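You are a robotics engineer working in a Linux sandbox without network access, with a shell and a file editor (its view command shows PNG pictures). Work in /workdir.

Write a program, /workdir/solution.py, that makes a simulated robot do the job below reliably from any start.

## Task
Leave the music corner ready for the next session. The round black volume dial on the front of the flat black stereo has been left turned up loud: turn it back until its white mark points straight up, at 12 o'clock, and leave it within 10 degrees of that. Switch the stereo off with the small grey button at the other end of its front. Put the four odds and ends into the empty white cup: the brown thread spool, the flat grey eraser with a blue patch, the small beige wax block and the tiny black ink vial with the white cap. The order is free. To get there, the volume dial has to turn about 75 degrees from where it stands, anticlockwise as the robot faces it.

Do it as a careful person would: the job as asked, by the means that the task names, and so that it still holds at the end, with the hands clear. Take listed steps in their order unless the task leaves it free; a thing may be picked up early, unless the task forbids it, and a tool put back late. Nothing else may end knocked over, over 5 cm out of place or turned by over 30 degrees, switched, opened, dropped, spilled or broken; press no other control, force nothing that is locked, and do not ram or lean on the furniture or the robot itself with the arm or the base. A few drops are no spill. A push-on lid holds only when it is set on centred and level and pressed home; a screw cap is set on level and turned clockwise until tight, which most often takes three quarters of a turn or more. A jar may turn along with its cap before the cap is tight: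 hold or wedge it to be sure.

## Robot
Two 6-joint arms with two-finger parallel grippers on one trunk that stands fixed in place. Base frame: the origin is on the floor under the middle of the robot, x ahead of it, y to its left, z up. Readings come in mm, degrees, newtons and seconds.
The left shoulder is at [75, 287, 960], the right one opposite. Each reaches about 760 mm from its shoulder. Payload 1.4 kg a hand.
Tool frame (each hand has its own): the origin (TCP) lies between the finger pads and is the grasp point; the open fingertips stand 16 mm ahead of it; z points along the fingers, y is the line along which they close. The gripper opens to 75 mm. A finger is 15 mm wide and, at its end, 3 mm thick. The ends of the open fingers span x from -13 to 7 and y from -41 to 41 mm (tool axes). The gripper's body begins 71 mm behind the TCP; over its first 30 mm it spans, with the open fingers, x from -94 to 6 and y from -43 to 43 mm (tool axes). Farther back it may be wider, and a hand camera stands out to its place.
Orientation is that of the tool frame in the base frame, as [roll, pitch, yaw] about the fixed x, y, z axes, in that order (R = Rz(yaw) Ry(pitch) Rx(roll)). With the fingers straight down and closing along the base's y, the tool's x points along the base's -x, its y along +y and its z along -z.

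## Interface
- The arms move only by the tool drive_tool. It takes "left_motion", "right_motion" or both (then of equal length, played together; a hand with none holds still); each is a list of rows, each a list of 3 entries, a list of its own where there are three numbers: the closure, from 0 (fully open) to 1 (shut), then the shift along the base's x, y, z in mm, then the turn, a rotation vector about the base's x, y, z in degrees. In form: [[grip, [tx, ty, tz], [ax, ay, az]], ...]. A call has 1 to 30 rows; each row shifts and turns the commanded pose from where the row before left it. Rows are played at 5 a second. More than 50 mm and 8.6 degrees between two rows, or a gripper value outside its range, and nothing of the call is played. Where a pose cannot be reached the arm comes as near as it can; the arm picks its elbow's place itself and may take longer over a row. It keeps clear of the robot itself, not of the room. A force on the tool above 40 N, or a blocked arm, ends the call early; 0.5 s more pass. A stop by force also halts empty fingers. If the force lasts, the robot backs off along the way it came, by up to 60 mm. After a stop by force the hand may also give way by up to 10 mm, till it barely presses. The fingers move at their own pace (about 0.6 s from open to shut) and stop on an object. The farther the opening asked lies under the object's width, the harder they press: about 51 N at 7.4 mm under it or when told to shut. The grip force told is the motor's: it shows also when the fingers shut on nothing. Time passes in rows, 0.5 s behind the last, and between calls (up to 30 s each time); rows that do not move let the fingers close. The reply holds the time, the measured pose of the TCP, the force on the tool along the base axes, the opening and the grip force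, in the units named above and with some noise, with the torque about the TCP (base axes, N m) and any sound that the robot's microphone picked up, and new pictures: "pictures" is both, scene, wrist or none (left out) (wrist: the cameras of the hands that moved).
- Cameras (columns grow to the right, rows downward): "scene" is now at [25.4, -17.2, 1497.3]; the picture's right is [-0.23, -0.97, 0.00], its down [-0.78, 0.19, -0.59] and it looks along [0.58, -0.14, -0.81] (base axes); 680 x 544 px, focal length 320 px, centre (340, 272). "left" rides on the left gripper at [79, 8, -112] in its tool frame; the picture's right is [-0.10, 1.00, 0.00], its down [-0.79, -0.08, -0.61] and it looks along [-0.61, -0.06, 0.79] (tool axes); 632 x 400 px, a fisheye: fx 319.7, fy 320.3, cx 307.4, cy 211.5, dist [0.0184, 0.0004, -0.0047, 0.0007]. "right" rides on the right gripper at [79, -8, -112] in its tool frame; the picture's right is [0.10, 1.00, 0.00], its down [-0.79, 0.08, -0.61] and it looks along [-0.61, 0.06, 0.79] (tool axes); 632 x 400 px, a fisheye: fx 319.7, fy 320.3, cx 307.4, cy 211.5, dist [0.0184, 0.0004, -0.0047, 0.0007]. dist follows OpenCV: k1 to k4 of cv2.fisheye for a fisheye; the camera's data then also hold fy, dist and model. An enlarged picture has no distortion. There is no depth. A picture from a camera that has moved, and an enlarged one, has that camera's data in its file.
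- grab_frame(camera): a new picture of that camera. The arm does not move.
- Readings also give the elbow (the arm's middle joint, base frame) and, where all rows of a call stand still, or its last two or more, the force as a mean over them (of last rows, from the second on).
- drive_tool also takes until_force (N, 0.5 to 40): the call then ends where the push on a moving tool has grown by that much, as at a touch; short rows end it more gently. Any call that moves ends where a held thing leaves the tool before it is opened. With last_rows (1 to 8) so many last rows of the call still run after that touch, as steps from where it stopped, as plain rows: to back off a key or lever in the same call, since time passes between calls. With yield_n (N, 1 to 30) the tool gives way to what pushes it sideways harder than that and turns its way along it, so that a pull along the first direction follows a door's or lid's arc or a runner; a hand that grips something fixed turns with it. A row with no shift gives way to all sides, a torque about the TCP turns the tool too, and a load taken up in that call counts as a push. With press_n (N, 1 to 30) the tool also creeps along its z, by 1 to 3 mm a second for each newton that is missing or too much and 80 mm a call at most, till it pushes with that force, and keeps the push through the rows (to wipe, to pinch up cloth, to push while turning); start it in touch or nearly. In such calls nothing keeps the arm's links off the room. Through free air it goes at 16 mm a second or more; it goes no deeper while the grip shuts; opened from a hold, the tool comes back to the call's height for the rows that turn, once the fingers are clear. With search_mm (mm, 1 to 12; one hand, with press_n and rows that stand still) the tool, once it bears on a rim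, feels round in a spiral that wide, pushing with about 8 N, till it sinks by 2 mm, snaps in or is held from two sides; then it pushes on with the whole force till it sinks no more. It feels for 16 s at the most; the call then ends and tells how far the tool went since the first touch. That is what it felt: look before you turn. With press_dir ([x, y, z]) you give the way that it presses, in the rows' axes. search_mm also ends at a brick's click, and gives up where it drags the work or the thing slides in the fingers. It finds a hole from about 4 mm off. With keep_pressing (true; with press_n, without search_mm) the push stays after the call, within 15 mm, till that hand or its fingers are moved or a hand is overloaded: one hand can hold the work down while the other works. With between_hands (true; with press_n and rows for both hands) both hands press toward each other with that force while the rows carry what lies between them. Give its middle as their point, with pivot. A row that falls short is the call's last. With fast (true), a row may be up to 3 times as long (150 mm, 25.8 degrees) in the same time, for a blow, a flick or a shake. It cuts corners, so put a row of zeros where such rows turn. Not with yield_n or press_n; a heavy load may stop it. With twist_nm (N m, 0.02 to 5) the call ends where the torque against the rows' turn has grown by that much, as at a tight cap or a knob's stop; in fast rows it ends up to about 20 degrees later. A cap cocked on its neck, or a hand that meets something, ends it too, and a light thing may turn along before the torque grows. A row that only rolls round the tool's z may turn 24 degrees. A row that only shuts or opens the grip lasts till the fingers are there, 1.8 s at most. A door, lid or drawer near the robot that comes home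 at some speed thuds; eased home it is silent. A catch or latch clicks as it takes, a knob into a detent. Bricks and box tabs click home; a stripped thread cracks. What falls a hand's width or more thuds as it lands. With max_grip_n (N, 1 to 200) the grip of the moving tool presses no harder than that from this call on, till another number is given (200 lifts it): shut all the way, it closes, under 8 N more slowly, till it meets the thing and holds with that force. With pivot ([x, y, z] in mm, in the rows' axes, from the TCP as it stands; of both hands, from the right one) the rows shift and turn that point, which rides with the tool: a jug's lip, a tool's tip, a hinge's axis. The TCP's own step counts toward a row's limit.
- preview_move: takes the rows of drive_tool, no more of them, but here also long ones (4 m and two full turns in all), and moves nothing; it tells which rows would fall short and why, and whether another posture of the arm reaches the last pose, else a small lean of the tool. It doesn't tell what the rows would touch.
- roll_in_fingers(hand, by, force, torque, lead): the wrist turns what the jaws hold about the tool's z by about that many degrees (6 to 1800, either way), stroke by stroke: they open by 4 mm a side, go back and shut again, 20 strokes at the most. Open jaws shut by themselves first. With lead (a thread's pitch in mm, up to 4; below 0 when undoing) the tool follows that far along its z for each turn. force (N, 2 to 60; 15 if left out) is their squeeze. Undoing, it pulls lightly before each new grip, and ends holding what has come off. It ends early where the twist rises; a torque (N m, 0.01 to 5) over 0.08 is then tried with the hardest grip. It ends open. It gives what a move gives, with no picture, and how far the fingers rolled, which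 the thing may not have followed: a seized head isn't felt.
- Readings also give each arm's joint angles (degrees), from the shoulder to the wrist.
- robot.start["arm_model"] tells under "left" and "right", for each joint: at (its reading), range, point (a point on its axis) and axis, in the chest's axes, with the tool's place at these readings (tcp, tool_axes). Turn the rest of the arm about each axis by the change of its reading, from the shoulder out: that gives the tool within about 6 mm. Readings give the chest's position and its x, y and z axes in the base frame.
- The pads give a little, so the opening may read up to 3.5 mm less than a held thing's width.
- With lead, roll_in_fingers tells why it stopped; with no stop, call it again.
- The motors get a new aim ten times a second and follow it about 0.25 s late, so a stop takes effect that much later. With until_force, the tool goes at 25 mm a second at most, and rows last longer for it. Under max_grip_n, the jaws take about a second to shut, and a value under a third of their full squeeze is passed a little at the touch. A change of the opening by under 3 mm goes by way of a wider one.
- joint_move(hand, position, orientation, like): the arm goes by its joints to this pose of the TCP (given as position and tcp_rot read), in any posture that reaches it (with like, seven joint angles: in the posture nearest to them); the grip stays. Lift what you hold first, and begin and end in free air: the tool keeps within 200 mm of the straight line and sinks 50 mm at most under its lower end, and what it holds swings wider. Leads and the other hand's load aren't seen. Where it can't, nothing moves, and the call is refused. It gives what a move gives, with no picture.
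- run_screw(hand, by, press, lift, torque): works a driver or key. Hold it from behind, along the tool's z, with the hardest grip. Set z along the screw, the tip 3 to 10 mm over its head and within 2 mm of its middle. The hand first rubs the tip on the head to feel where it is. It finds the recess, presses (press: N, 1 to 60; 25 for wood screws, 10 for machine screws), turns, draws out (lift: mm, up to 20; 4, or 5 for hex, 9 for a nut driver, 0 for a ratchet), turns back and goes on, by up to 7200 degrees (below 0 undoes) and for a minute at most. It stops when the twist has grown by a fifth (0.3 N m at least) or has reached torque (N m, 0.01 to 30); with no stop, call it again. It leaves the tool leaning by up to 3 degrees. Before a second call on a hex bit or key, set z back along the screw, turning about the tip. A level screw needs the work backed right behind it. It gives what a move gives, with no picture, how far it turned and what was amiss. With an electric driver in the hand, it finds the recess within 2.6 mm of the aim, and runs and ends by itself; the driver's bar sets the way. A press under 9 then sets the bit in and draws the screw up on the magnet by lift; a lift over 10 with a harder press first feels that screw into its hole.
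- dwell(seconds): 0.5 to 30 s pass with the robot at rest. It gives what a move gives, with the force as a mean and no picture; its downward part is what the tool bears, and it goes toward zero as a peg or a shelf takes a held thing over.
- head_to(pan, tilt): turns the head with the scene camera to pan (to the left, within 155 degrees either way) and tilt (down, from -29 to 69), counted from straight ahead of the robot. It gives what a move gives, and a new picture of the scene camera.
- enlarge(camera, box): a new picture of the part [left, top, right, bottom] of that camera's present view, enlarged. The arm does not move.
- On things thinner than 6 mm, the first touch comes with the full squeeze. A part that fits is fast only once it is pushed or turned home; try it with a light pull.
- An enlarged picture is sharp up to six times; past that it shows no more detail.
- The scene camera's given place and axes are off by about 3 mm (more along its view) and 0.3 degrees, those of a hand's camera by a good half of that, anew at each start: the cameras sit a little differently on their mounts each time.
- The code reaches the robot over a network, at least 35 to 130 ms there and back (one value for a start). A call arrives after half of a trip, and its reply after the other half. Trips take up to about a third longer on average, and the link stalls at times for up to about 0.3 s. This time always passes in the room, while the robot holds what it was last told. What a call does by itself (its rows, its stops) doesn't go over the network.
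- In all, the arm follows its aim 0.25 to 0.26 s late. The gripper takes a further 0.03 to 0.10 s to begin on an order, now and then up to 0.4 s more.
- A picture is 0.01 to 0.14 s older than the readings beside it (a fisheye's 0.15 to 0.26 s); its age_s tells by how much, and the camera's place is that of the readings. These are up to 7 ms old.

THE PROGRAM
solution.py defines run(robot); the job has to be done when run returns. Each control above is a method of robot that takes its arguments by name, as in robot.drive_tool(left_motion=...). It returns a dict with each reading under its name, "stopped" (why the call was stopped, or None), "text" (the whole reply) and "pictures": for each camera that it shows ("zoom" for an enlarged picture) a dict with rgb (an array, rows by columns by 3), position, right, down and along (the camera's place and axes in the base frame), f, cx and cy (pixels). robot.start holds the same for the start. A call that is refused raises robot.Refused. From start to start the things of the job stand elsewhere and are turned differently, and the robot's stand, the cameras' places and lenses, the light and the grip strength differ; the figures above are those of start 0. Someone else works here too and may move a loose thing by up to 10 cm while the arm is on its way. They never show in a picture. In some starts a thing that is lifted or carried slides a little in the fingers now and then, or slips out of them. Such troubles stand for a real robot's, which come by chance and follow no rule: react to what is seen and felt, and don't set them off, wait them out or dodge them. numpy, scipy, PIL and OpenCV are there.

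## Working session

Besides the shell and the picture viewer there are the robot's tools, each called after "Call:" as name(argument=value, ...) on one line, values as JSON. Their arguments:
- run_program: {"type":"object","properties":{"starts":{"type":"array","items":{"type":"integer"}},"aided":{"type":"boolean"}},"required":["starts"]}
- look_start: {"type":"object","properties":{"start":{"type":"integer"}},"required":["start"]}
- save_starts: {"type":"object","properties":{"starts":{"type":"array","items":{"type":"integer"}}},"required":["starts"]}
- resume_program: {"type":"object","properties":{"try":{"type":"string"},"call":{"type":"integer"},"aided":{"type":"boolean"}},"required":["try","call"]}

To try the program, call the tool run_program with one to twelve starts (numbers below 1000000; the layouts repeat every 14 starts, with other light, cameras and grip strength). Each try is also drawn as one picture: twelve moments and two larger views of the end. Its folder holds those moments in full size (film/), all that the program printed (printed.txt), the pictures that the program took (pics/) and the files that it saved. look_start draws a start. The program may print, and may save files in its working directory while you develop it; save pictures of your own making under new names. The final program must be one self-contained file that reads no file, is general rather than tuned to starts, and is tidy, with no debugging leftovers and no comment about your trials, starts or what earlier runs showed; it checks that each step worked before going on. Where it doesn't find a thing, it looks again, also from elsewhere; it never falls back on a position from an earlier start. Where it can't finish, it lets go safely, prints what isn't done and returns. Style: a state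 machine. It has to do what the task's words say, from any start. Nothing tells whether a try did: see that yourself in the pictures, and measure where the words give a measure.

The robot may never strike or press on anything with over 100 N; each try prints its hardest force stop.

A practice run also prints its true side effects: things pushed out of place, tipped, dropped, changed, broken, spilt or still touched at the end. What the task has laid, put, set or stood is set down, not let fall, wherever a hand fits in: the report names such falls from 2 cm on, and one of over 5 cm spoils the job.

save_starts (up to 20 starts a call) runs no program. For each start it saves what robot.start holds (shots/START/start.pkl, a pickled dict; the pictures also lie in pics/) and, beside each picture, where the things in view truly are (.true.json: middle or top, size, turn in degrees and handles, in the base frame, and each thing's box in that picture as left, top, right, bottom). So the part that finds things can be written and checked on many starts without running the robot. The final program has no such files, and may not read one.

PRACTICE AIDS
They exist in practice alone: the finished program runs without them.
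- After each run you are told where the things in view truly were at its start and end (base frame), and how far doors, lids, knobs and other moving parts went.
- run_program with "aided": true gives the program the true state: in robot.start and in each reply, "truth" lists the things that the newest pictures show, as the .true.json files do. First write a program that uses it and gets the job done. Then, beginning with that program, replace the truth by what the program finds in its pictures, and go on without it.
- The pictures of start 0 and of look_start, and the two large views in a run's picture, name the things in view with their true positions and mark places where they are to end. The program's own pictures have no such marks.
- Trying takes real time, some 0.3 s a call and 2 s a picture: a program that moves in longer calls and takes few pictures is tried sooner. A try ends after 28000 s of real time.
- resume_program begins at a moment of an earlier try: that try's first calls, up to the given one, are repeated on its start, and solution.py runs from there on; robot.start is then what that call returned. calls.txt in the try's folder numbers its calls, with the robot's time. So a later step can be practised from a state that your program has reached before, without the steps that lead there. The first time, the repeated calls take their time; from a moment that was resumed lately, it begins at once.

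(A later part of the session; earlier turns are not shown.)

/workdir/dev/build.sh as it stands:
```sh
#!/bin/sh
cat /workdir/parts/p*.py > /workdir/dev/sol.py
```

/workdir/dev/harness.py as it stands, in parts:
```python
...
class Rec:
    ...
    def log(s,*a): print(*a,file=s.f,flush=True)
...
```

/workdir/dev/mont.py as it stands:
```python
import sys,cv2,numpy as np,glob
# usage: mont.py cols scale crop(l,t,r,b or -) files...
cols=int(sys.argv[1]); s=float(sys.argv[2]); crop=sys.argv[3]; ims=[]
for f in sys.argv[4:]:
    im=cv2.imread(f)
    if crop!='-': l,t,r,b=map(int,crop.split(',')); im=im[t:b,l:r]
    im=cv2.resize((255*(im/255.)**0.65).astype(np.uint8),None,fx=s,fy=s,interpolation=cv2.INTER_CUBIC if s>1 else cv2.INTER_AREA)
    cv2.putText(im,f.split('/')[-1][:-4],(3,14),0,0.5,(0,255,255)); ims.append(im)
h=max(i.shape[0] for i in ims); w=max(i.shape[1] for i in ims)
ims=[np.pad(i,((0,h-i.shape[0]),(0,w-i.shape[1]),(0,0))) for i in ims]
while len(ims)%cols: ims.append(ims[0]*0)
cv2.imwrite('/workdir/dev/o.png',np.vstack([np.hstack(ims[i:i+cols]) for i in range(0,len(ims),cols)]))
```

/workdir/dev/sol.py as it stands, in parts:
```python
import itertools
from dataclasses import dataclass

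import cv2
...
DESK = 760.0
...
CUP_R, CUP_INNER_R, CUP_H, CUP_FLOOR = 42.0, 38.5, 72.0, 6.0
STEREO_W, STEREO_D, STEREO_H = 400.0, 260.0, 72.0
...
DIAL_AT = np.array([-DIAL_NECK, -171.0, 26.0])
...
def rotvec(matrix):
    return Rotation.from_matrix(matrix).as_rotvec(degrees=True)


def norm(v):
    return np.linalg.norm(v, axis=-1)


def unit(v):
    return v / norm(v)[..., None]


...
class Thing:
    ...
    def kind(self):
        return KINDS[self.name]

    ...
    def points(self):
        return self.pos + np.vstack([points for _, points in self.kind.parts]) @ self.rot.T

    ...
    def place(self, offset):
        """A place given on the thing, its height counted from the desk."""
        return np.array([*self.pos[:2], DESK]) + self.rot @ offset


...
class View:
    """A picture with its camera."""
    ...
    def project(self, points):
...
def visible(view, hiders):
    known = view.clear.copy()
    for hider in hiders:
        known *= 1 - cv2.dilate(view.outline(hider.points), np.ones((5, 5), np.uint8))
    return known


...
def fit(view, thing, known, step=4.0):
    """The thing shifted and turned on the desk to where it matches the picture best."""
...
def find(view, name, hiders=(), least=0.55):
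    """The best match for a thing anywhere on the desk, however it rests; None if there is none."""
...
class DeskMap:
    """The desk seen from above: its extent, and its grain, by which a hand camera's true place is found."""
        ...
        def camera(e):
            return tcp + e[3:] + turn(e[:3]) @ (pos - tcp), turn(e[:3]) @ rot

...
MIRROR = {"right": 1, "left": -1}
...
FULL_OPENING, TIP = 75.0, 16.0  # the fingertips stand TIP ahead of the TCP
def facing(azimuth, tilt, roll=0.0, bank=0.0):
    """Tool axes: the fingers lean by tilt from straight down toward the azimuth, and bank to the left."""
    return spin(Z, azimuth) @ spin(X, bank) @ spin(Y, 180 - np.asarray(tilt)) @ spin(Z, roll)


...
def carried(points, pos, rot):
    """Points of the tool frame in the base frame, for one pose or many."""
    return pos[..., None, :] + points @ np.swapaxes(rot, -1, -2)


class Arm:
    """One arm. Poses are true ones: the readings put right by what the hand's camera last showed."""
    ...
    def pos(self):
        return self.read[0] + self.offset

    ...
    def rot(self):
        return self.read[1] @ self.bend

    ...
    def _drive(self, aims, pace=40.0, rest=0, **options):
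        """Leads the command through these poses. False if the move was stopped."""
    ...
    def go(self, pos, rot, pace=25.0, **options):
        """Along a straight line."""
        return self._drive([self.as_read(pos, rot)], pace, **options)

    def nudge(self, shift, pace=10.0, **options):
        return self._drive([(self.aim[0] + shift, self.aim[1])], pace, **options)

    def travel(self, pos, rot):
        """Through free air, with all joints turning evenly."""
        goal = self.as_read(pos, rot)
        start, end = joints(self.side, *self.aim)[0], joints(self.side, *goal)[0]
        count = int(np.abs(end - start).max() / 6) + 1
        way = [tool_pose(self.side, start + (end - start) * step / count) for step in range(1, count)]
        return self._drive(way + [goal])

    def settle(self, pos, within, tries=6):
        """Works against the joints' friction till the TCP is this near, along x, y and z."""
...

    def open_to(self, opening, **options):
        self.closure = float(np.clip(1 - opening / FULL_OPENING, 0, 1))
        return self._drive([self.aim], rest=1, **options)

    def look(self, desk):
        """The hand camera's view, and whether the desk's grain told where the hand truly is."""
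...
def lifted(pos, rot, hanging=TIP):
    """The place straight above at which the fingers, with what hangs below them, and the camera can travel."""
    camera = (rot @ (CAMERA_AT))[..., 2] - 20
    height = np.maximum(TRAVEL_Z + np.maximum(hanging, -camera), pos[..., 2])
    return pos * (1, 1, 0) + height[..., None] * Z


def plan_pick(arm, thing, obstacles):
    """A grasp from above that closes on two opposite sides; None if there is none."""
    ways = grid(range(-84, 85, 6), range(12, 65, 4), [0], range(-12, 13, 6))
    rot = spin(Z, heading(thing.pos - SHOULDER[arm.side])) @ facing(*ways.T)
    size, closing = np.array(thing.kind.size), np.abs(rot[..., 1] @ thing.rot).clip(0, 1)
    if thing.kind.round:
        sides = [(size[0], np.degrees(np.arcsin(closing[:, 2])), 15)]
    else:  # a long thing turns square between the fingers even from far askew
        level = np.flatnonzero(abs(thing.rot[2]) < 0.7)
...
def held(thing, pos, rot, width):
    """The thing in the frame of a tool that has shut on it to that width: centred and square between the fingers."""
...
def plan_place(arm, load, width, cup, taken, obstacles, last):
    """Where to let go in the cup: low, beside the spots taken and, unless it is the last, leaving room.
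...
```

```bash
cd /workdir; python - <<'E'
s=open('parts/p4_arm.py').read()
s=s.replace('''    def open_to(self''','''    def lower(self, pos):
        """Down in steps that put the drift right. False if the tool came to bear on something higher up."""
        for _ in range(16):
            miss, lag = pos - self.pos, self.read[0] - self.aim[0]
            if miss[2] > -1.5 or lag[2] > 22:
                break
            across = np.clip(np.clip(0.7 * miss, -4, 4), lag - 9, lag + 9)
            if not self.nudge(np.array([*across[:2], np.clip(miss[2], -12, -3)])):
                break
        return bool(self.pos[2] - pos[2] < 4)

    def rise(self, height):
        """Straight up from where the tool stands."""
        here = self.pos * (1, 1, 0)
        return self._drive([(here + z * Z - self.offset, self.aim[1]) for z in (self.pos[2] + 20, height + 5)], 12.0)

    def open_to(self''')
open('parts/p4_arm.py','w').write(s)
s=open('parts/p1_base.py').read()
s=s.replace("import itertools\n","import itertools\nfrom collections import Counter\n")
open('parts/p1_base.py','w').write(s)
s=open('parts/p5_plan.py').read()
s=s.replace('''def plan_pick(''','''def vantage(arm, pose, hanging=TIP):
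    """A place at travelling height from which the hand's camera sees where the pose is."""
    above = lifted(pose.pos, pose.rot, hanging)
    back = above - 0.45 * (above - pose.pos)[2] * unit(pose.rot[:, 2] * (1, 1, 0))
    return back if arm.reach(back, pose.rot) > 2 else above


def plan_pick(''')
open('parts/p5_plan.py','w').write(s)
E
cat > parts/p6_job.py <<'E'


# ---------------------------------------------------------------- the job

ORDER = ("vial", "spool", "wax", "eraser")
PARK = {side: (np.array([240.0, -350.0 * sign, 970.0]), facing(-15 * sign, 5)) for side, sign in MIRROR.items()}
GRIP_N = 20.0
MOST_TRIES = 6


class Job:
    """The state machine: each state is a method that returns the next one."""

    def __init__(self, robot):
        self.robot = robot
        self.arms = {side: Arm(robot, side) for side in MIRROR}
        self.scene = self.desk = self.stereo = None
        self.things = {}  # what stands on the desk, by name
        self.spots = {}   # what is in the cup: its place there, its radius and its height
        self.done, self.tries = set(), Counter()
        self.arm = self.name = self.pose = self.load = None

    def park(self):
        for side, arm in self.arms.items():
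            if norm(arm.pos - PARK[side][0]) > 25:
                arm.travel(*PARK[side])

    def zoom(self, point, focal):
        half = np.array(self.scene.clear.shape[::-1]) / 2
        reach = half * self.scene.focal[0] / focal
        middle = np.clip(self.scene.project(point), reach, 2 * half - reach)
        box = [int(round(edge)) for edge in (*(middle - reach), *(middle + reach))]
        return View(self.robot.enlarge(camera="scene", box=box)["pictures"]["zoom"])

    def others(self, name):
        return [thing for thing in self.things.values() if thing.name != name]

    def recheck(self, name):
        """Looks at a thing with the hand's camera. False if it is no longer where it was."""
        view, located = self.arm.look(self.desk)
        thing = self.things[name]
        known = visible(view, [t for t in self.others(name) if norm(t.pos - view.pos) < norm(thing.pos - view.pos)])
        seen = fit(view, thing, known)
        outline = view.outline(thing.points)
        hidden = (outline * known).sum() < 0.5 * cv2.contourArea(cv2.convexHull(view.project(thing.points).astype(np.float32)))
        self.robot.log('RECHECK', name, 'located', located, rotvec(self.arm.bend), self.arm.offset, 'score %.2f' % seen.score, 'hidden', hidden, seen.pos - thing.pos, 'yaw %.0f' % rotvec(seen.rot @ thing.rot.T)[2])
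        if seen.score > 0.5 and located and not hidden:
            self.things[name] = seen
        return hidden or (seen.score > 0.5 and norm(seen.pos - thing.pos) < 10)

    # The states.

    def survey(self):
        self.park()
        self.scene = View(self.robot.head_to(pan=-7, tilt=52)["pictures"]["scene"])
        wide, close = self.zoom((580, -70, DESK), 700), self.zoom((570, -150, DESK), 1150)
        self.desk = DeskMap([wide, close])
        self.stereo = find(wide, "stereo", least=0.4)
        self.things = {"case": Thing("case", self.stereo.place((STEREO_D / 2, 0, STEREO_H / 2)), self.stereo.rot),
                       "dial": Thing("dial", self.stereo.place(DIAL_AT), self.stereo.rot)}
        for name in ("cup", *ORDER):
            hiders = [self.things[key] for key in ("case", "cup") if key in self.things]
            least = 0.72 if name in self.done else 0.6
            found = find(close, name, hiders, least) or find(wide, name, hiders, least)
            if found:
                self.things[name] = found
                self.done.discard(name)
                self.spots.pop(name, None)
        self.robot.log('SURVEY', *[f'{n} {t.pos[:2]} {t.score:.2f}' + ('' if t.upright else ' LYING') for n, t in self.things.items()])
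        return self.choose

    def choose(self):
        for name in ORDER:
            if name in self.things and self.tries[name] < MOST_TRIES:
                self.name = name
                self.tries[name] += 1
                plans = [(plan_pick(arm, self.things[name], self.others(name)), arm) for arm in self.arms.values()]
                plans = [plan for plan in plans if plan[0]]
                if plans:
                    self.pose, self.arm = max(plans, key=lambda plan: min(plan[0].gap, 10))
                    return self.approach
        return self.finish

    def approach(self):
        arm, pose = self.arm, self.pose
        grasp = pose.pos - self.things[self.name].pos
        arm.open_to(pose.opening)
        arm.travel(vantage(arm, pose), pose.rot)
        if not self.recheck(self.name):
            return self.survey
        thing = self.things[self.name]
        hover = (thing.pos + grasp) * (1, 1, 0) + (thing.points[:, 2].max() + TIP + 10) * Z
        arm.go(lifted(hover, pose.rot), pose.rot)
        arm.go(hover, pose.rot)
        if not self.recheck(self.name):
            return self.withdraw
        pose.pos = self.things[self.name].pos + grasp
        arm.settle(pose.pos * (1, 1, 0) + (hover[2] - 3) * Z, (2, 2, 8))
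        return self.grip

    def grip(self):
        arm, pose = self.arm, self.pose
        arm.lower(pose.pos)
        self.robot.log('GRIP miss', arm.pos - pose.pos, rotvec(arm.rot @ pose.rot.T))
        arm.open_to(0, max_grip_n=GRIP_N, pictures='wrist')
        if not -7 < arm.opening - pose.width < 6:
            arm.open_to(pose.opening)
            return self.withdraw
        self.load = held(self.things.pop(self.name), arm.pos, arm.rot, arm.opening)
        pose.width = arm.opening
        return self.carry

    def carry(self):
        arm = self.arm
        if not arm.rise(lifted(arm.pos, arm.rot, 45)[2]) or arm.opening < self.pose.width - 8:
            return self.withdraw
        cup = self.things["cup"]
        last = all(name in self.done for name in ORDER if name != self.name)
        plan = plan_place(arm, self.load, self.pose.width, cup, list(self.spots.values()), self.others("cup"), last)
        pose, spot, above = plan
        self.robot.log('PLACE', spot, above, pose.gap, 'load', self.load.pos)
        drop = pose.pos - cup.pos
        arm.travel(vantage(arm, pose, 45), pose.rot)
        self.recheck("cup")
        pose.pos = self.things["cup"].pos + drop
        arm.go(lifted(pose.pos, pose.rot, 45), pose.rot)
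        low = carried(self.load.points, pose.pos, pose.rot)[:, 2].min()
        hover = pose.pos + (DESK + CUP_H + 12 - low) * Z
        arm.go(hover, pose.rot)
        self.recheck("cup")
        arm.settle(hover, (1.5, 1.5, 8))
        arm.lower(pose.pos)
        self.robot.log('RELEASE miss', arm.pos - pose.pos, rotvec(arm.rot @ pose.rot.T), self.robot.peek(arm.side, self.name))
        arm.open_to(pose.opening)
        self.robot.log('RELEASED', self.robot.peek(arm.side, self.name))
        self.done.add(self.name)
        self.spots[self.name] = spot, {"wax": 14, "spool": 13, "vial": 11}.get(self.name, 20), self.load.kind.size[2]
        return self.withdraw

    def withdraw(self):
        self.arm.rise(lifted(self.arm.pos, self.arm.rot)[2])
        return self.survey

    def finish(self):
        self.park()
        self.zoom(self.things["cup"].pos, 1900)


def run(robot):
    state = Job(robot).survey
    while state:
        state = state()
E
cat >> dev/harness.py <<'E'
NM={'cup':'mixing cup','wax':'wax block','spool':'thread spool','vial':'ink vial','eraser':'eraser','dial':'volume dial','button':'stereo power button'}
def peek(s,side,name):
    if not s.truth: return ''
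    s.truth.pop(NM[name],None); s.grab_frame(camera=side)
    return ' '.join(f"{n}{np.array(t['centre'])} t{t.get('tilt')} {t.get('foot_top_z')} {t.get('now','')}" for n in (name,'cup') for t in [s.truth.get(NM[n])] if t)
Rec.peek=peek
E
cat > dev/tail.py <<'E'


import sys; sys.path.insert(0,'/workdir/dev')
from harness import Rec
def run(robot):
    robot=Rec(robot); job=Job(robot); state=job.survey
    try:
        while state:
            robot.log('==',state.__name__,job.name,'call',robot.n); state=state()
    finally: robot.close()
E
cat > dev/mk.sh <<'E'
#!/bin/sh
cd /workdir; sh dev/build.sh; cat dev/sol.py dev/tail.py > solution.py
E
sh dev/mk.sh; python -c "import solution"
```

```text
(no output)
```

Call:
run_program(starts=[2], aided=true)

```text
start 2: the program ran to its end; ended at 232 s after 150 calls; force stops 0; side effects: none; picture: runs/012_start2/film.png
truly, at the start (base frame, mm): thread spool middle [530.0, 7.0, 778.0], turned -45.0 degrees; mixing cup middle [501.0, -82.0, 796.0], turned 143.0 degrees; eraser middle [614.0, -235.0, 766.0], turned 127.0 degrees; wax block middle [397.0, -95.0, 783.0], turned 15.0 degrees; ink vial middle [474.0, -233.0, 777.0], turned -45.0 degrees; volume dial middle [670.0, -118.0, 786.0], turned to 75.0 degrees (shut -120.0, open 120.0); stereo power button middle [679.0, 227.0, 786.0], slid to -0.0 (shut 0.0, open 4.0); craft foam sheet middle [354.0, -269.0, 761.0]; vial cap middle [474.0, -233.0, 793.0], turned -45.0 degrees; craft foam sheet middle [233.0, -389.0, 761.0]; blank pulpboard coaster middle [449.0, -421.0, 761.0], turned -40.0 degrees; ink pad middle [368.0, -495.0, 767.0], turned -45.0 degrees; rubber stamp middle [318.0, -551.0, 799.0], turned -35.0 degrees
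truly, at the end (base frame, mm): thread spool middle [516.0, -97.0, 782.0], turned -136.0 degrees; mixing cup middle [504.0, -85.0, 796.0], turned 139.0 degrees; eraser middle [513.0, -82.0, 808.0], turned 110.0 degrees; wax block middle [479.0, -91.0, 787.0], turned 15.0 degrees; ink vial middle [512.0, -68.0, 782.0], turned 12.0 degrees; volume dial middle [670.0, -118.0, 786.0], turned to 75.0 degrees (shut -120.0, open 120.0); stereo power button middle [679.0, 227.0, 786.0], slid to -0.0 (shut 0.0, open 4.0); craft foam sheet middle [233.0, -389.0, 761.0]; craft foam sheet middle [354.0, -269.0, 761.0]; ink pad middle [368.0, -495.0, 767.0], turned -45.0 degrees; rubber stamp middle [318.0, -551.0, 799.0], turned -35.0 degrees; blank pulpboard coaster middle [449.0, -421.0, 761.0], turned -40.0 degrees; baren middle [4.0, -527.0, 790.0], turned -45.0 degrees; paper sheet middle [196.0, -660.0, 760.0]; paint bottle middle [535.0, -592.0, 1091.0], turned -26.0 degrees; paint bottle middle [587.0, -550.0, 945.0], turned -17.0 degrees
truly, parts that move: volume dial turns from -120 (shut) to 120 (open) degrees: 75 at the start, 75 to 75 on the way, 75 at the end; stereo power button slides from 0 (shut) to 4 (open) mm: -0 at the start, -0 to -0 on the way, -0 at the end
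```

```bash
cd /workdir; cut -c1-200 runs/012_start2/log.txt | sed 's/ F\[/F[/' | tr -s ' '
```

```text
== survey None call 0
 #1 r n7 g0.00 d[ -41.6 -173.3 -53.2] -> [ 239.8 -350.2 969.8] w75.0 G0.2F[ 4. -0.8 2.2] 
 #2 l n10 g0.00 d[-17.7 257.1 -53.2] -> [240.7 350.2 970.1] w74.9 G0.2F[ 4. -1.1 2.3] 
SURVEY case [825. 54.9] 0.00 dial [ 686.8 -117.6] 0.00 cup [514.9 -84.9] 0.85 vial [ 487.8 -237.7] 0.76 spool [544.5 6.2] 0.91 wax [409.2 -98.1] 0.86 eraser [ 630.2 -239.4] 0.79
== choose None call 5
== approach vial call 5
 #6 r n2 g0.33 d[0. 0. 0.] -> [ 239. -349.6 969.4] w49.9 G0.1F[ 2.6 -1.4 1.1] 
 #7 r n9 g0.33 d[203.1 105.8 -97. ] -> [ 440.3 -245.3 872.5] w49.9 G0.0F[-6. -2.5 -1. ] 
RECHECK vial located True [ 0.3 -0.3 0.1] [ 9.1 -6.6 3.1] score 0.88 hidden False [0.8 0.2 0. ] yaw 0
 #10 r n2 g0.33 d[31.8 12.7 -3.1] -> [ 474.6 -232.2 872.2] w49.9 G0.1F[-8. -1.7 -0.3] 
 #11 r n3 g0.33 d[ 0. 0. -50.] -> [ 477.2 -231.5 825.4] w49.9 G0.1F[ 0.3 -1.2 2.3] 
RECHECK vial located True [ 0.3 -0.2 0. ] [10. -6.7 2.9] score 0.86 hidden False [-0.2 0. 0. ] yaw 0
 #14 r n1 g0.33 d[-2.6 0. -6.6] -> [ 473.8 -231.7 818.8] w49.9 G0.0F[ 0.4 -1.2 2.1] 
== grip vial call 14
 #15 r n2 g0.33 d[ -0. 0.2 -12. ] -> [ 474.9 -231.9 806.9] w49.9 G0.1F[ 0.8 -0.1 2.9] 
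 #16 r n2 g0.33 d[ -0.8 0.4 -12. ] -> [ 474. -231.6 794.2] w49.9 G0.0F[ 2. -0.3 1.8] 
 #17 r n2 g0.33 d[ -0.1 0.1 -12. ] -> [ 474.5 -231.5 782.6] w49.9 G0.0F[-0.5 -0.5 1.7] 
 #18 r n1 g0.33 d[-0.5 0.1 -3. ] -> [ 474.7 -231.2 779.8] w49.9 G0.1F[0.5 0.3 2.7] 
GRIP miss [ 0.9 0.2 -0.2] [ 0.1 -0.6 0.2]
 #19 r n2 g1.00 d[0. 0. 0.] -> [ 473.1 -231.8 778.4] w21.2 G16.9F[-1. -0.1 1.3] 
== carry vial call 19
 #20 r n12 g1.00 d[ 2.2 -1.1 129.7] -> [ 469.4 -232.9 894.5] w21.2 G17.2F[-0.6 -0.9 -3.2] 
PLACE [ 8. 16. 0.] 16.062265238635973 28.084576829241882 load [-3.4 0. 5. ]
 #21 r n14 g1.00 d[ 19.1 124.3 -5. ] -> [ 490.5 -111.5 900.1] w21.2 G15.9F[-2.8 -1.4 0.8] 
RECHECK cup located True [0.5 0.7 0.2] [ 9.3 -7.5 3.5] score 0.91 hidden False [-3.2 -1. 0. ] yaw 0
 #24 r n2 g1.00 d[15.8 40. -0.6] -> [505.8 -70.1 899.9] w21.2 G16.5F[-8.4 -2.9 -1.9] 
 #25 r n2 g1.00 d[ 0. 0. -36.3] -> [507.6 -69. 867. ] w21.2 G16.4F[ 0.4 -1.5 1.7] 
RECHECK cup located True [0.1 0.7 0.1] [10.2 -7.9 3.5] score 0.83 hidden False [4. 4.5 0. ] yaw 0
 #28 r n1 g1.00 d[-0.3 1.5 -3.8] -> [508.3 -68.1 863.9] w21.2 G16.1F[ 1.3 -0.1 2.2] 
 #29 r n2 g1.00 d[ -0.8 0.7 -12. ] -> [507.9 -67.8 852.3] w21.2 G17.0F[0.9 0.1 1.7] 
 #30 r n2 g1.00 d[ -0.5 0.5 -12. ] -> [508. -66.3 840.8] w21.2 G17.0F[4.9 0.9 0.9] 
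 #31 r n2 g1.00 d[ -0.6 -0.6 -12. ] -> [507.3 -66.5 828.6] w21.2 G16.2F[ 0.4 -0.3 1.9] 
 #32 r n2 g1.00 d[ -0.1 -0.4 -12. ] -> [507.1 -66.8 815.8] w21.2 G16.3F[ 0. -0.2 2.1] 
 #33 r n2 g1.00 d[ 0. -0.2 -12. ] -> [506.2 -66.5 803.9] w21.2 G17.1F[ 1. -0.1 1.6] 
 #34 r n1 g1.00 d[ 0.7 -0.4 -3.6] -> [506.8 -66.7 799.7] w21.2 G16.2F[ 0.5 -0.3 1.8] 
RELEASE miss [-0.3 0.4 -0.6] [0.2 0. 0.4] vial[507. -68. 797.] t6 [779.0, 816.0] cup[501. -82. 796.] t0 [760.0, 832.0] 
 #36 r n2 g0.62 d[0. 0. 0.] -> [507.1 -67.4 799.9] w27.5 G0.1F[0.7 0.8 1.9] 
RELEASED vial[508. -66. 781.] t0 [764.0, 798.0] cup[502. -81. 796.] t0 [760.0, 832.0] 
== withdraw vial call 37
 #38 r n8 g0.62 d[ 0.7 -0.8 79.8] -> [504.6 -69. 865.7] w28.3 G0.1F[ 1.6 0.3 -2.7] 
== survey vial call 38
 #39 r n20 g0.62 d[-277.3 -274.7 92. ] -> [ 231.5 -340.4 966.9] w28.3 G0.1F[2.7 0.8 1.8] 
SURVEY case [824.8 56.1] 0.00 dial [ 686.7 -116.4] 0.00 cup [514. -84.7] 0.83 spool [544.7 6.2] 0.90 wax [409.2 -98. ] 0.86 eraser [ 630.2 -239.6] 0.78
== choose vial call 42
== approach spool call 42
 #43 r n2 g0.28 d[0. 0. 0.] -> [ 230.8 -341. 967.2] w54.2 G0.0F[ 2.5 -0.7 1.1] 
 #44 r n19 g0.28 d[278.3 324.4 -97. ] -> [505.5 -21.1 871.8] w54.2 G0.2F[-3.2 -2.8 0.2] 
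RECHECK spool located True [ 0.8 0.5 -0. ] [ 9.1 -5.8 1.2] score 0.77 hidden False [-1. 3. 0.] yaw 0
 #47 r n2 g0.28 d[23.5 29.2 2.3] -> [532.5 8. 875.9] w54.2 G0.1F[-9.9 -6.7 -1.7] 
 #48 r n3 g0.28 d[ 0. 0. -51.] -> [534.3 9.9 829.5] w54.2 G0.2F[1.8 0.2 1.7] 
RECHECK spool located True [0.8 0.3 0. ] [10.2 -5.9 -0.5] score 0.71 hidden False [ 0. -0.5 0. ] yaw 0
 #51 r n1 g0.28 d[-2.9 0.9 -7.8] -> [530.3 10.4 818.8] w54.2 G0.1F[6.3 2.5 1.3] 
== grip spool call 51
 #52 r n2 g0.28 d[ 0.2 0.4 -12. ] -> [531.3 11.1 809.1] w54.2 G0.0F[-0.5 -1.3 0.8] 
 #53 r n2 g0.28 d[ -0.5 -0.1 -12. ] -> [530.6 12.1 797.4] w54.2 G0.0F[-2.2 -1.9 2.8] 
 #54 r n1 g0.28 d[-0.1 -0.8 -5.5] -> [530.8 12. 791.1] w54.2 G0.0F[ 0.6 -0.5 1.8] 
GRIP miss [ 0.3 1. -0.8] [ 0.4 -0.9 0.1]
 #55 r n2 g1.00 d[0. 0. 0.] -> [528.9 10.8 786.5] w23.9 G16.5F[-2.9 -1.6 0.7] 
== carry spool call 55
 #56 r n11 g1.00 d[ 0.7 -1.1 124. ] -> [528.7 9.3 902. ] w23.9 G16.4F[-2.5 -1.8 -2. ] 
PLACE [ 16. -12. 0.] 15.315197830443665 29.05706554676385 load [-1.3 -0. 9.7]
 #57 r n14 g1.00 d[-49.6 -73.6 -5. ] -> [478.5 -65. 895.4] w23.9 G16.1F[ 0.3 0.6 -0.6] 
RECHECK cup located True [ 0.2 -0.5 -0.2] [10.2 -3. 0.5] score 0.82 hidden False [-0.2 -1.8 0. ] yaw 0
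 #60 r n2 g1.00 d[ 34.5 -28.7 -1.1] -> [512.8 -93.8 904.7] w23.9 G16.1F[-5.1 -4.2 -1.1] 
 #61 r n2 g1.00 d[ 0. 0. -31.3] -> [515.2 -92.6 875.7] w23.9 G16.6F[-1.8 -0.2 2. ] 
RECHECK cup located True [ 0.1 -0.5 -0.2] [10.4 -1.8 1. ] score 0.72 hidden False [-1.2 1. 0. ] yaw 0
 #64 r n2 g1.00 d[ -0.9 -0.2 -12. ] -> [514.5 -92.6 864.2] w23.9 G16.8F[-4. -1.4 0.9] 
 #65 r n2 g1.00 d[ -0.6 -0.1 -12. ] -> [513.5 -92.2 852.4] w23.9 G16.5F[-0.3 0.2 1.5] 
 #66 r n2 g1.00 d[ 0.1 -0.4 -12. ] -> [514.5 -92.1 840.8] w23.9 G16.4F[-1. -0.6 0.6] 
 #67 r n2 g1.00 d[ -0.6 -0.4 -12. ] -> [513.2 -92.4 828.5] w23.9 G16.0F[-1.8 -1.3 2.6] 
 #68 r n2 g1.00 d[ 0.3 -0.2 -12. ] -> [514.2 -92. 816.6] w23.9 G16.8F[-2.6 -2. 3.4] 
 #69 r n1 g1.00 d[-0.4 -0.5 -9.6] -> [514.4 -92.1 807.6] w23.9 G16.7F[-0.8 0. 1.5] 
RELEASE miss [0.8 0.6 0.6] [ 0.2 -1.1 -0.1] spool[515. -94. 801.] t10 [781.0, 822.0] cup[500. -83. 796.] t0 [760.0, 832.0] 
 #71 r n2 g0.59 d[0. 0. 0.] -> [513.9 -92.5 806.7] w31.1 G0.0F[-2.4 -1.5 1.6] 
RELEASED spool[515. -95. 782.] t0 [764.0, 800.0] cup[501. -86. 796.] t0 [760.0, 832.0] 
== withdraw spool call 72
 #73 r n8 g0.59 d[ 2.1 0.8 76.4] -> [511.4 -95. 866.3] w31.1 G0.2F[ 0.4 -0.4 -2.9] 
== survey spool call 73
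 #74 r n16 g0.59 d[-284.3 -255.7 92. ] -> [ 231. -349.8 968. ] w31.1 G0.1F[ 0.1 2.5 -0.3] 
SURVEY case [824.8 55.6] 0.00 dial [ 686.7 -117. ] 0.00 cup [514.4 -88.7] 0.79 wax [409.6 -98.2] 0.85 eraser [ 630.2 -239.5] 0.79
== choose spool call 77
== approach wax call 77
 #78 r n2 g0.33 d[0. 0. 0.] -> [ 229.8 -349.4 968.1] w50.5 G0.1F[ 0. 1.1 -0.7] 
 #79 r n10 g0.33 d[133.4 248. -97. ] -> [ 360. -103.9 870.9] w50.5 G0.1F[-3.9 -4.5 -0.5] 
RECHECK wax located True [ 0.5 -0.3 -0.1] [ 8.4 -5.6 1.9] score 0.94 hidden False [0.8 0. 0. ] yaw 1
 #82 r n2 g0.33 d[34.4 7.1 -0.9] -> [395.9 -93.9 871.7] w50.5 G0.1F[-6.1 -3.7 -0.4] 
 #83 r n2 g0.33 d[ 0. 0. -40.] -> [398.8 -93. 837.1] w50.5 G0.0F[-3.4 -0.8 2.4] 
RECHECK wax located True [ 0.3 -0.3 -0.4] [ 8.3 -4.3 1.5] score 0.94 hidden False [0. 0.5 0. ] yaw 3
 #86 r n1 g0.33 d[-1. -0.7 -6.9] -> [398. -93.2 828.4] w50.5 G0.1F[-0.3 0.7 1.8] 
== grip wax call 86
 #87 r n2 g0.33 d[ -0.3 -0.4 -12. ] -> [397. -93.5 816.5] w50.5 G0.1F[ 0.8 -0.1 2.1] 
 #88 r n2 g0.33 d[ 0.4 -0.2 -12. ] -> [397.8 -93.3 804.1] w50.5 G0.1F[-2.8 -2.2 3.2] 
 #89 r n1 g0.33 d[-0.2 -0.4 -3.3] -> [397.7 -93.5 800.8] w50.5 G0.0F[0. 0.7 3. ] 
GRIP miss [ 0.2 0.3 -0. ] [ 0.3 -0.4 0.2]
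 #90 r n2 g1.00 d[0. 0. 0.] -> [397.2 -94. 799.6] w21.3 G17.3F[-1.7 -0.6 1. ] 
== carry wax call 90
 #91 r n10 g1.00 d[ 1. 0.8 108.5] -> [394.8 -96.5 896.6] w21.3 G16.9F[-0.5 0.2 -3.2] 
PLACE [-16. -4. 0.] 13.491324797560516 57.2118794137162 load [ 4. 0. 17.8]
 #92 r n5 g1.00 d[56.7 -4. -5. ] -> [451.3 -97.9 900.3] w21.3 G16.9F[-8.3 -4.5 -1.7] 
RECHECK cup located True [ 0.6 -0.2 -0.3] [ 8.6 -3.1 2.5] score 0.80 hidden False [-2.5 0. 0. ] yaw 0
 #95 r n2 g1.00 d[31.8 8. -1. ] -> [483.3 -88.7 899.9] w21.3 G16.8F[-10.3 -5.3 -2.4] 
 #96 r n1 g1.00 d[ 0. 0. -15.] -> [484.7 -87.3 889.9] w21.3 G17.3F[1.3 0.6 2. ] 
RECHECK cup located True [ 0.5 -0.2 -0.2] [ 8.8 -3.2 2.3] score 0.76 hidden False [0.5 0.2 0. ] yaw 0
 #99 r n1 g1.00 d[ 0.9 -1.5 -3.1] -> [484.8 -88.4 885.9] w21.3 G16.9F[-0.2 0.2 2. ] 
 #100 r n2 g1.00 d[ 0.4 -1. -12. ] -> [486.9 -91. 874.6] w21.3 G16.4F[-0.8 -0.1 1.3] 
 #101 r n2 g1.00 d[ -1. 0.8 -12. ] -> [485.6 -91.1 862.6] w21.3 G16.9F[-0.3 0.8 1.2] 
 #102 r n2 g1.00 d[ -0.1 0.9 -12. ] -> [486. -90.5 850.6] w21.3 G16.6F[-0.8 -0.2 1.7] 
 #103 r n2 g1.00 d[ -0.4 0.4 -12. ] -> [484.9 -90.7 838. ] w21.3 G17.2F[0.5 1.3 2.2] 
 #104 r n2 g1.00 d[ 0.4 0.6 -12. ] -> [487. -89.8 827.3] w21.3 G17.1F[ 1. -0.3 1.3] 
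 #105 r n1 g1.00 d[-1.1 -0.1 -7.2] -> [486.1 -89.8 819.3] w21.3 G17.2F[1.6 0.5 2.2] 
RELEASE miss [ 0.7 0.1 -0.8] [ 0.2 -0.4 -0.1] wax[484. -91. 803.] t10 [778.0, 828.0] cup[501. -86. 796.] t0 [760.0, 832.0] 
 #107 r n2 g0.62 d[0. 0. 0.] -> [487.1 -89.7 819.3] w28.4 G0.2F[0.9 0.3 1.2] 
RELEASED wax[478. -92. 787.] t0 [764.0, 811.0] cup[501. -86. 796.] t0 [760.0, 832.0] 
== withdraw wax call 108
 #109 r n7 g0.62 d[ 2.4 0.3 61.5] -> [484.1 -91.7 864.9] w28.4 G0.1F[ 4.6 2.9 -2.7] 
== survey wax call 109
 #110 r n15 g0.62 d[-255.9 -257.1 92. ] -> [ 233.6 -348.1 966.8] w28.4 G0.0F[4. 1.6 1.8] 
SURVEY case [824.8 53.3] 0.00 dial [ 686.6 -119.2] 0.00 cup [514.4 -88.9] 0.79 eraser [ 630.2 -239.6] 0.79
== choose wax call 113
== approach eraser call 113
 #114 r n2 g0.33 d[0. 0. 0.] -> [ 232.3 -347.9 965.9] w49.8 G0.1F[2. 0.4 0.4] 
 #115 r n10 g0.33 d[349.3 86.8 -97. ] -> [ 576.8 -263.2 874.2] w49.8 G0.1F[-10.6 -0.7 -1. ] 
RECHECK eraser located True [0.3 0.2 0.1] [10.8 -8. 3.3] score 0.96 hidden False [-0.2 1.5 0. ] yaw 6
 #118 r n2 g0.33 d[34.5 27.5 -1. ] -> [ 615. -233.6 875. ] w49.8 G0.0F[-12.4 -1.4 -2. ] 
 #119 r n4 g0.33 d[ 0. 0. -75.] -> [ 616.6 -233.3 802.5] w49.8 G0.1F[1. 0. 2.2] 
RECHECK eraser located True [0.2 0.1 0.1] [11.8 -7.3 1.6] score 0.95 hidden False [-0.2 0. 0. ] yaw 1
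 #122 r n1 g0.33 d[-2.2 0. -7.3] -> [ 615.5 -233.5 795.1] w49.8 G0.0F[-0.1 -0.2 2.4] 
== grip eraser call 122
 #123 r n2 g0.33 d[ -1.2 0.2 -12. ] -> [ 614.2 -233.5 782.1] w49.8 G0.0F[-3.4 -0.6 3.5] 
 #124 r n1 g0.33 d[-0.3 0.2 -5. ] -> [ 614.4 -233.9 777.4] w49.8 G0.1F[ 6.1 -0.3 1.1] 
GRIP miss [ 0.6 -0.7 0.3] [ 0.4 -0.7 0.4]
 #125 r n2 g1.00 d[0. 0. 0.] -> [ 615.1 -233.2 777.3] w21.3 G16.4F[-2.6 0.2 2. ] 
== carry eraser call 125
 #126 r n13 g1.00 d[ 3.8 -1.1 135. ] -> [ 613.1 -233.2 894.4] w21.3 G16.7F[-2.9 -0.1 -1.7] 
PLACE [0. 4. 0.] 26.84831202348606 55.38602391228767 load [ 4. 0. 12.9]
 #127 r n8 g1.00 d[-145.7 140.1 -5. ] -> [469.2 -93.4 893.1] w21.3 G16.6F[8.4 4.1 1.8] 
RECHECK cup located True [ 0.7 0.1 -0.1] [ 9.7 -4.2 2.3] score 0.78 hidden False [-2.2 -0.5 0. ] yaw 0
 #130 r n2 g1.00 d[33.7 12.2 -0.7] -> [500.4 -79.1 900.7] w21.3 G17.0F[-9.1 -4.1 -1.8] 
 #131 r n2 g1.00 d[ 0. 0. -31.9] -> [501.7 -78.9 871.8] w21.3 G16.8F[2.4 2.1 1.6] 
RECHECK cup located True [ 0.6 0.1 -0.3] [ 9.3 -3.3 2.2] score 0.73 hidden False [0. 0.5 0. ] yaw 0
 #134 r n1 g1.00 d[ 1.5 -2.3 -2.9] -> [502.9 -82. 869.7] w21.3 G16.7F[-2.1 -0.4 0.8] 
 #135 r n2 g1.00 d[ 0.4 0.1 -12. ] -> [505.5 -81.4 860.1] w21.3 G16.5F[5.4 2.4 1.5] 
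 #136 r n2 g1.00 d[ -1.4 -0.3 -12. ] -> [504.6 -82.2 847.6] w21.3 G17.1F[0.4 0.4 0.9] 
 #137 r n2 g1.00 d[ -0.7 0.3 -12. ] -> [504.4 -81.8 835.4] w21.3 G16.6F[1.2 0.9 2. ] 
 #138 r n2 g1.00 d[ -0.6 -0. -12. ] -> [504.8 -81.1 825. ] w21.3 G16.6F[-0.5 -0.9 1.8] 
 #139 r n1 g1.00 d[-0.9 -0.5 -8.2] -> [512.2 -77.8 822.8] w21.3 G16.7F[4.5 2.8 4.6] 
 #140 r n1 g1.00 d[ 1.7 -2.8 -6. ] -> [514.1 -78.7 822.3] w21.3 G16.9F[3.2 2.3 6.3] 
 #141 r n1 g1.00 d[ 1.9 -1.3 -5.5] -> [515.5 -79.2 822.1] w21.3 G16.7F[0.1 0.2 7. ] 
RELEASE miss [12. 2.6 5.3] [ 2.1 -3.2 0.1] eraser[512. -80. 812.] t16 [800.0, 824.0] cup[501. -86. 796.] t0 [760.0, 832.0] 
 #143 r n2 g0.62 d[0. 0. 0.] -> [514.4 -79.8 818.4] w28.4 G0.3F[ 1.2 -0.1 5.6] 
RELEASED eraser[513. -81. 808.] t14 [800.0, 817.0] cup[504. -85. 796.] t0 [760.0, 832.0] 
== withdraw eraser call 144
 #145 r n8 g0.62 d[ 9.3 7.9 78.7] -> [512.8 -79. 875.1] w28.4 G0.2F[-3.5 -1.7 -1.6] 
== survey eraser call 145
 #146 r n13 g0.62 d[-283.7 -266.9 92. ] -> [ 232.6 -347.9 966. ] w28.4 G0.1F[2.4 0.4 2. ] 
SURVEY case [824.8 56.1] 0.00 dial [ 686.7 -116.5] 0.00 cup [516.5 -88. ] 0.78
== choose eraser call 149
== finish eraser call 149
```

View /workdir/runs/012_start2/film.png

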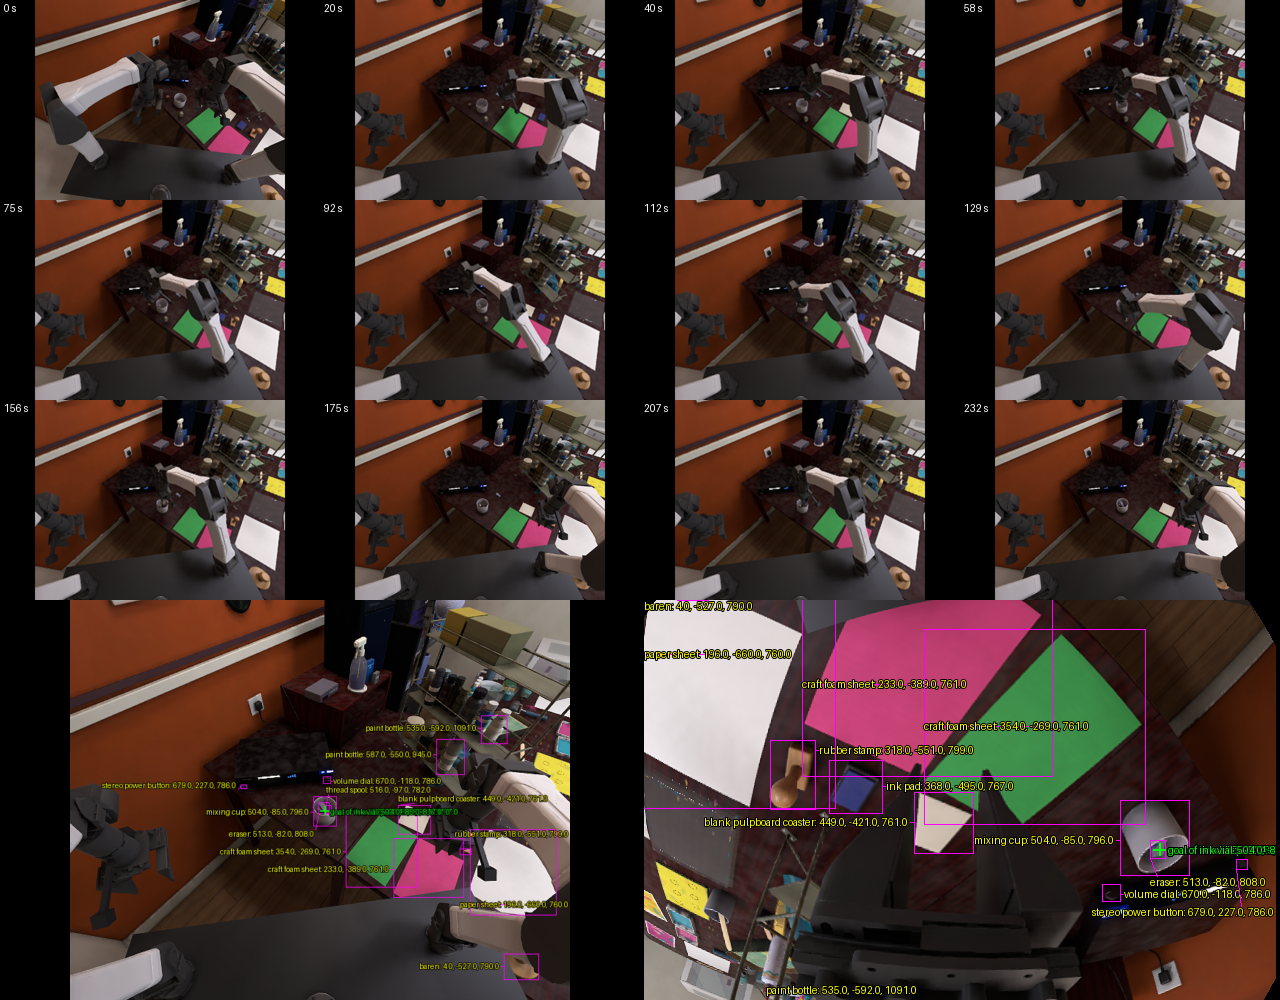

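```bash
cd /workdir; ls runs/012_start2/pics/*.png | xargs -n1 basename | tr '\n' ' '; P=runs/012_start2/pics; python dev/mont.py 3 0.75 - $P/013_right.png $P/023_right.png $P/027_right.png $P/050_right.png $P/094_right.png $P/129_right.png $P/133_right.png $P/121_right.png $P/150_zoom.png
```

```text
000_left.png 000_right.png 000_scene.png 003_scene.png 004_zoom.png 005_zoom.png 010_right.png 015_right.png 022_right.png 028_right.png 033_right.png 042_right.png 044_right.png 048_scene.png 049_zoom.png 050_zoom.png 056_right.png 061_right.png 067_right.png 073_right.png 078_right.png 086_right.png 088_right.png 092_scene.png 093_zoom.png 094_zoom.png 099_right.png 103_right.png 109_right.png 114_right.png 119_right.png 128_right.png 130_right.png 134_scene.png 135_zoom.png 136_zoom.png 140_right.png 145_right.png 149_right.png 155_right.png 159_right.png 169_right.png 171_right.png 174_scene.png 175_zoom.png 176_zoom.png 177_zoom.png [ WARN:0@0.019] global loadsave.cpp:275 findDecoder imread_('runs/012_start2/pics/013_right.png'): can't open/read file: check file path/integrity
Traceback (most recent call last):
  File "/workdir/dev/mont.py", line 7, in <module>
    im=cv2.resize((255*(im/255.)**0.65).astype(np.uint8),None,fx=s,fy=s,interpolation=cv2.INTER_CUBIC if s>1 else cv2.INTER_AREA)
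                        ~~^~~~~
TypeError: unsupported operand type(s) for /: 'NoneType' and 'float'
```

View /workdir/dev/o.png

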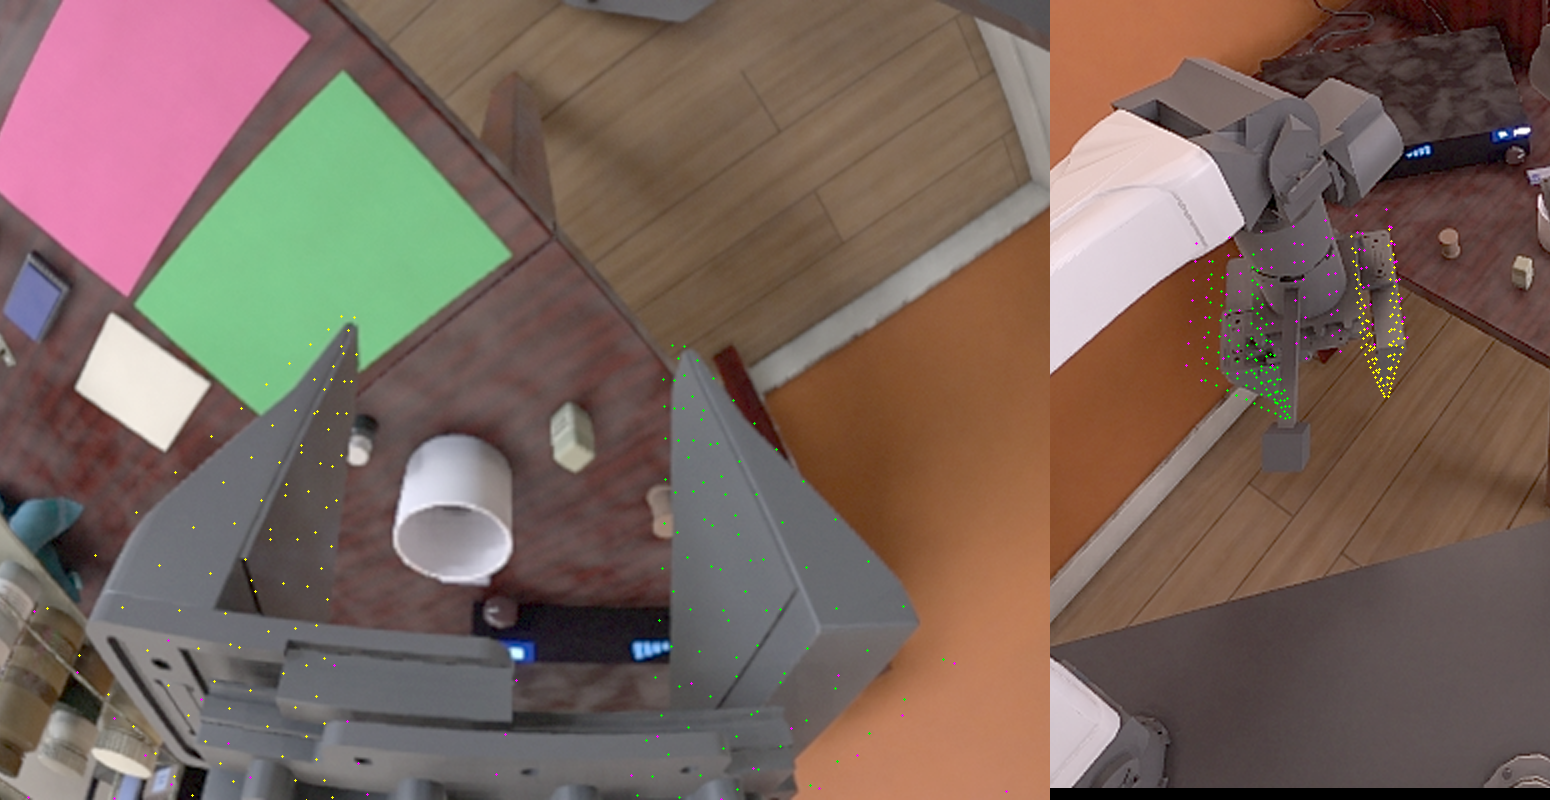

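```bash
cd /workdir; P=runs/012_start2/pics; python dev/mont.py 3 0.7 - $P/015_right.png $P/028_right.png $P/033_right.png $P/061_right.png $P/114_right.png $P/155_right.png $P/159_right.png $P/145_right.png $P/177_zoom.png; head -14 runs/012_start2/calls.txt | cut -c1-150
```

```text
1 2.0 s drive_tool
2 4.7 s drive_tool
3 6.0 s head_to
4 6.1 s enlarge
5 6.3 s enlarge
6 13.1 s drive_tool
7 15.6 s drive_tool
8 16.7 s dwell
9 16.8 s grab_frame
10 19.6 s drive_tool
11 20.8 s drive_tool
12 22.1 s dwell
13 22.2 s grab_frame
14 24.4 s drive_tool
```

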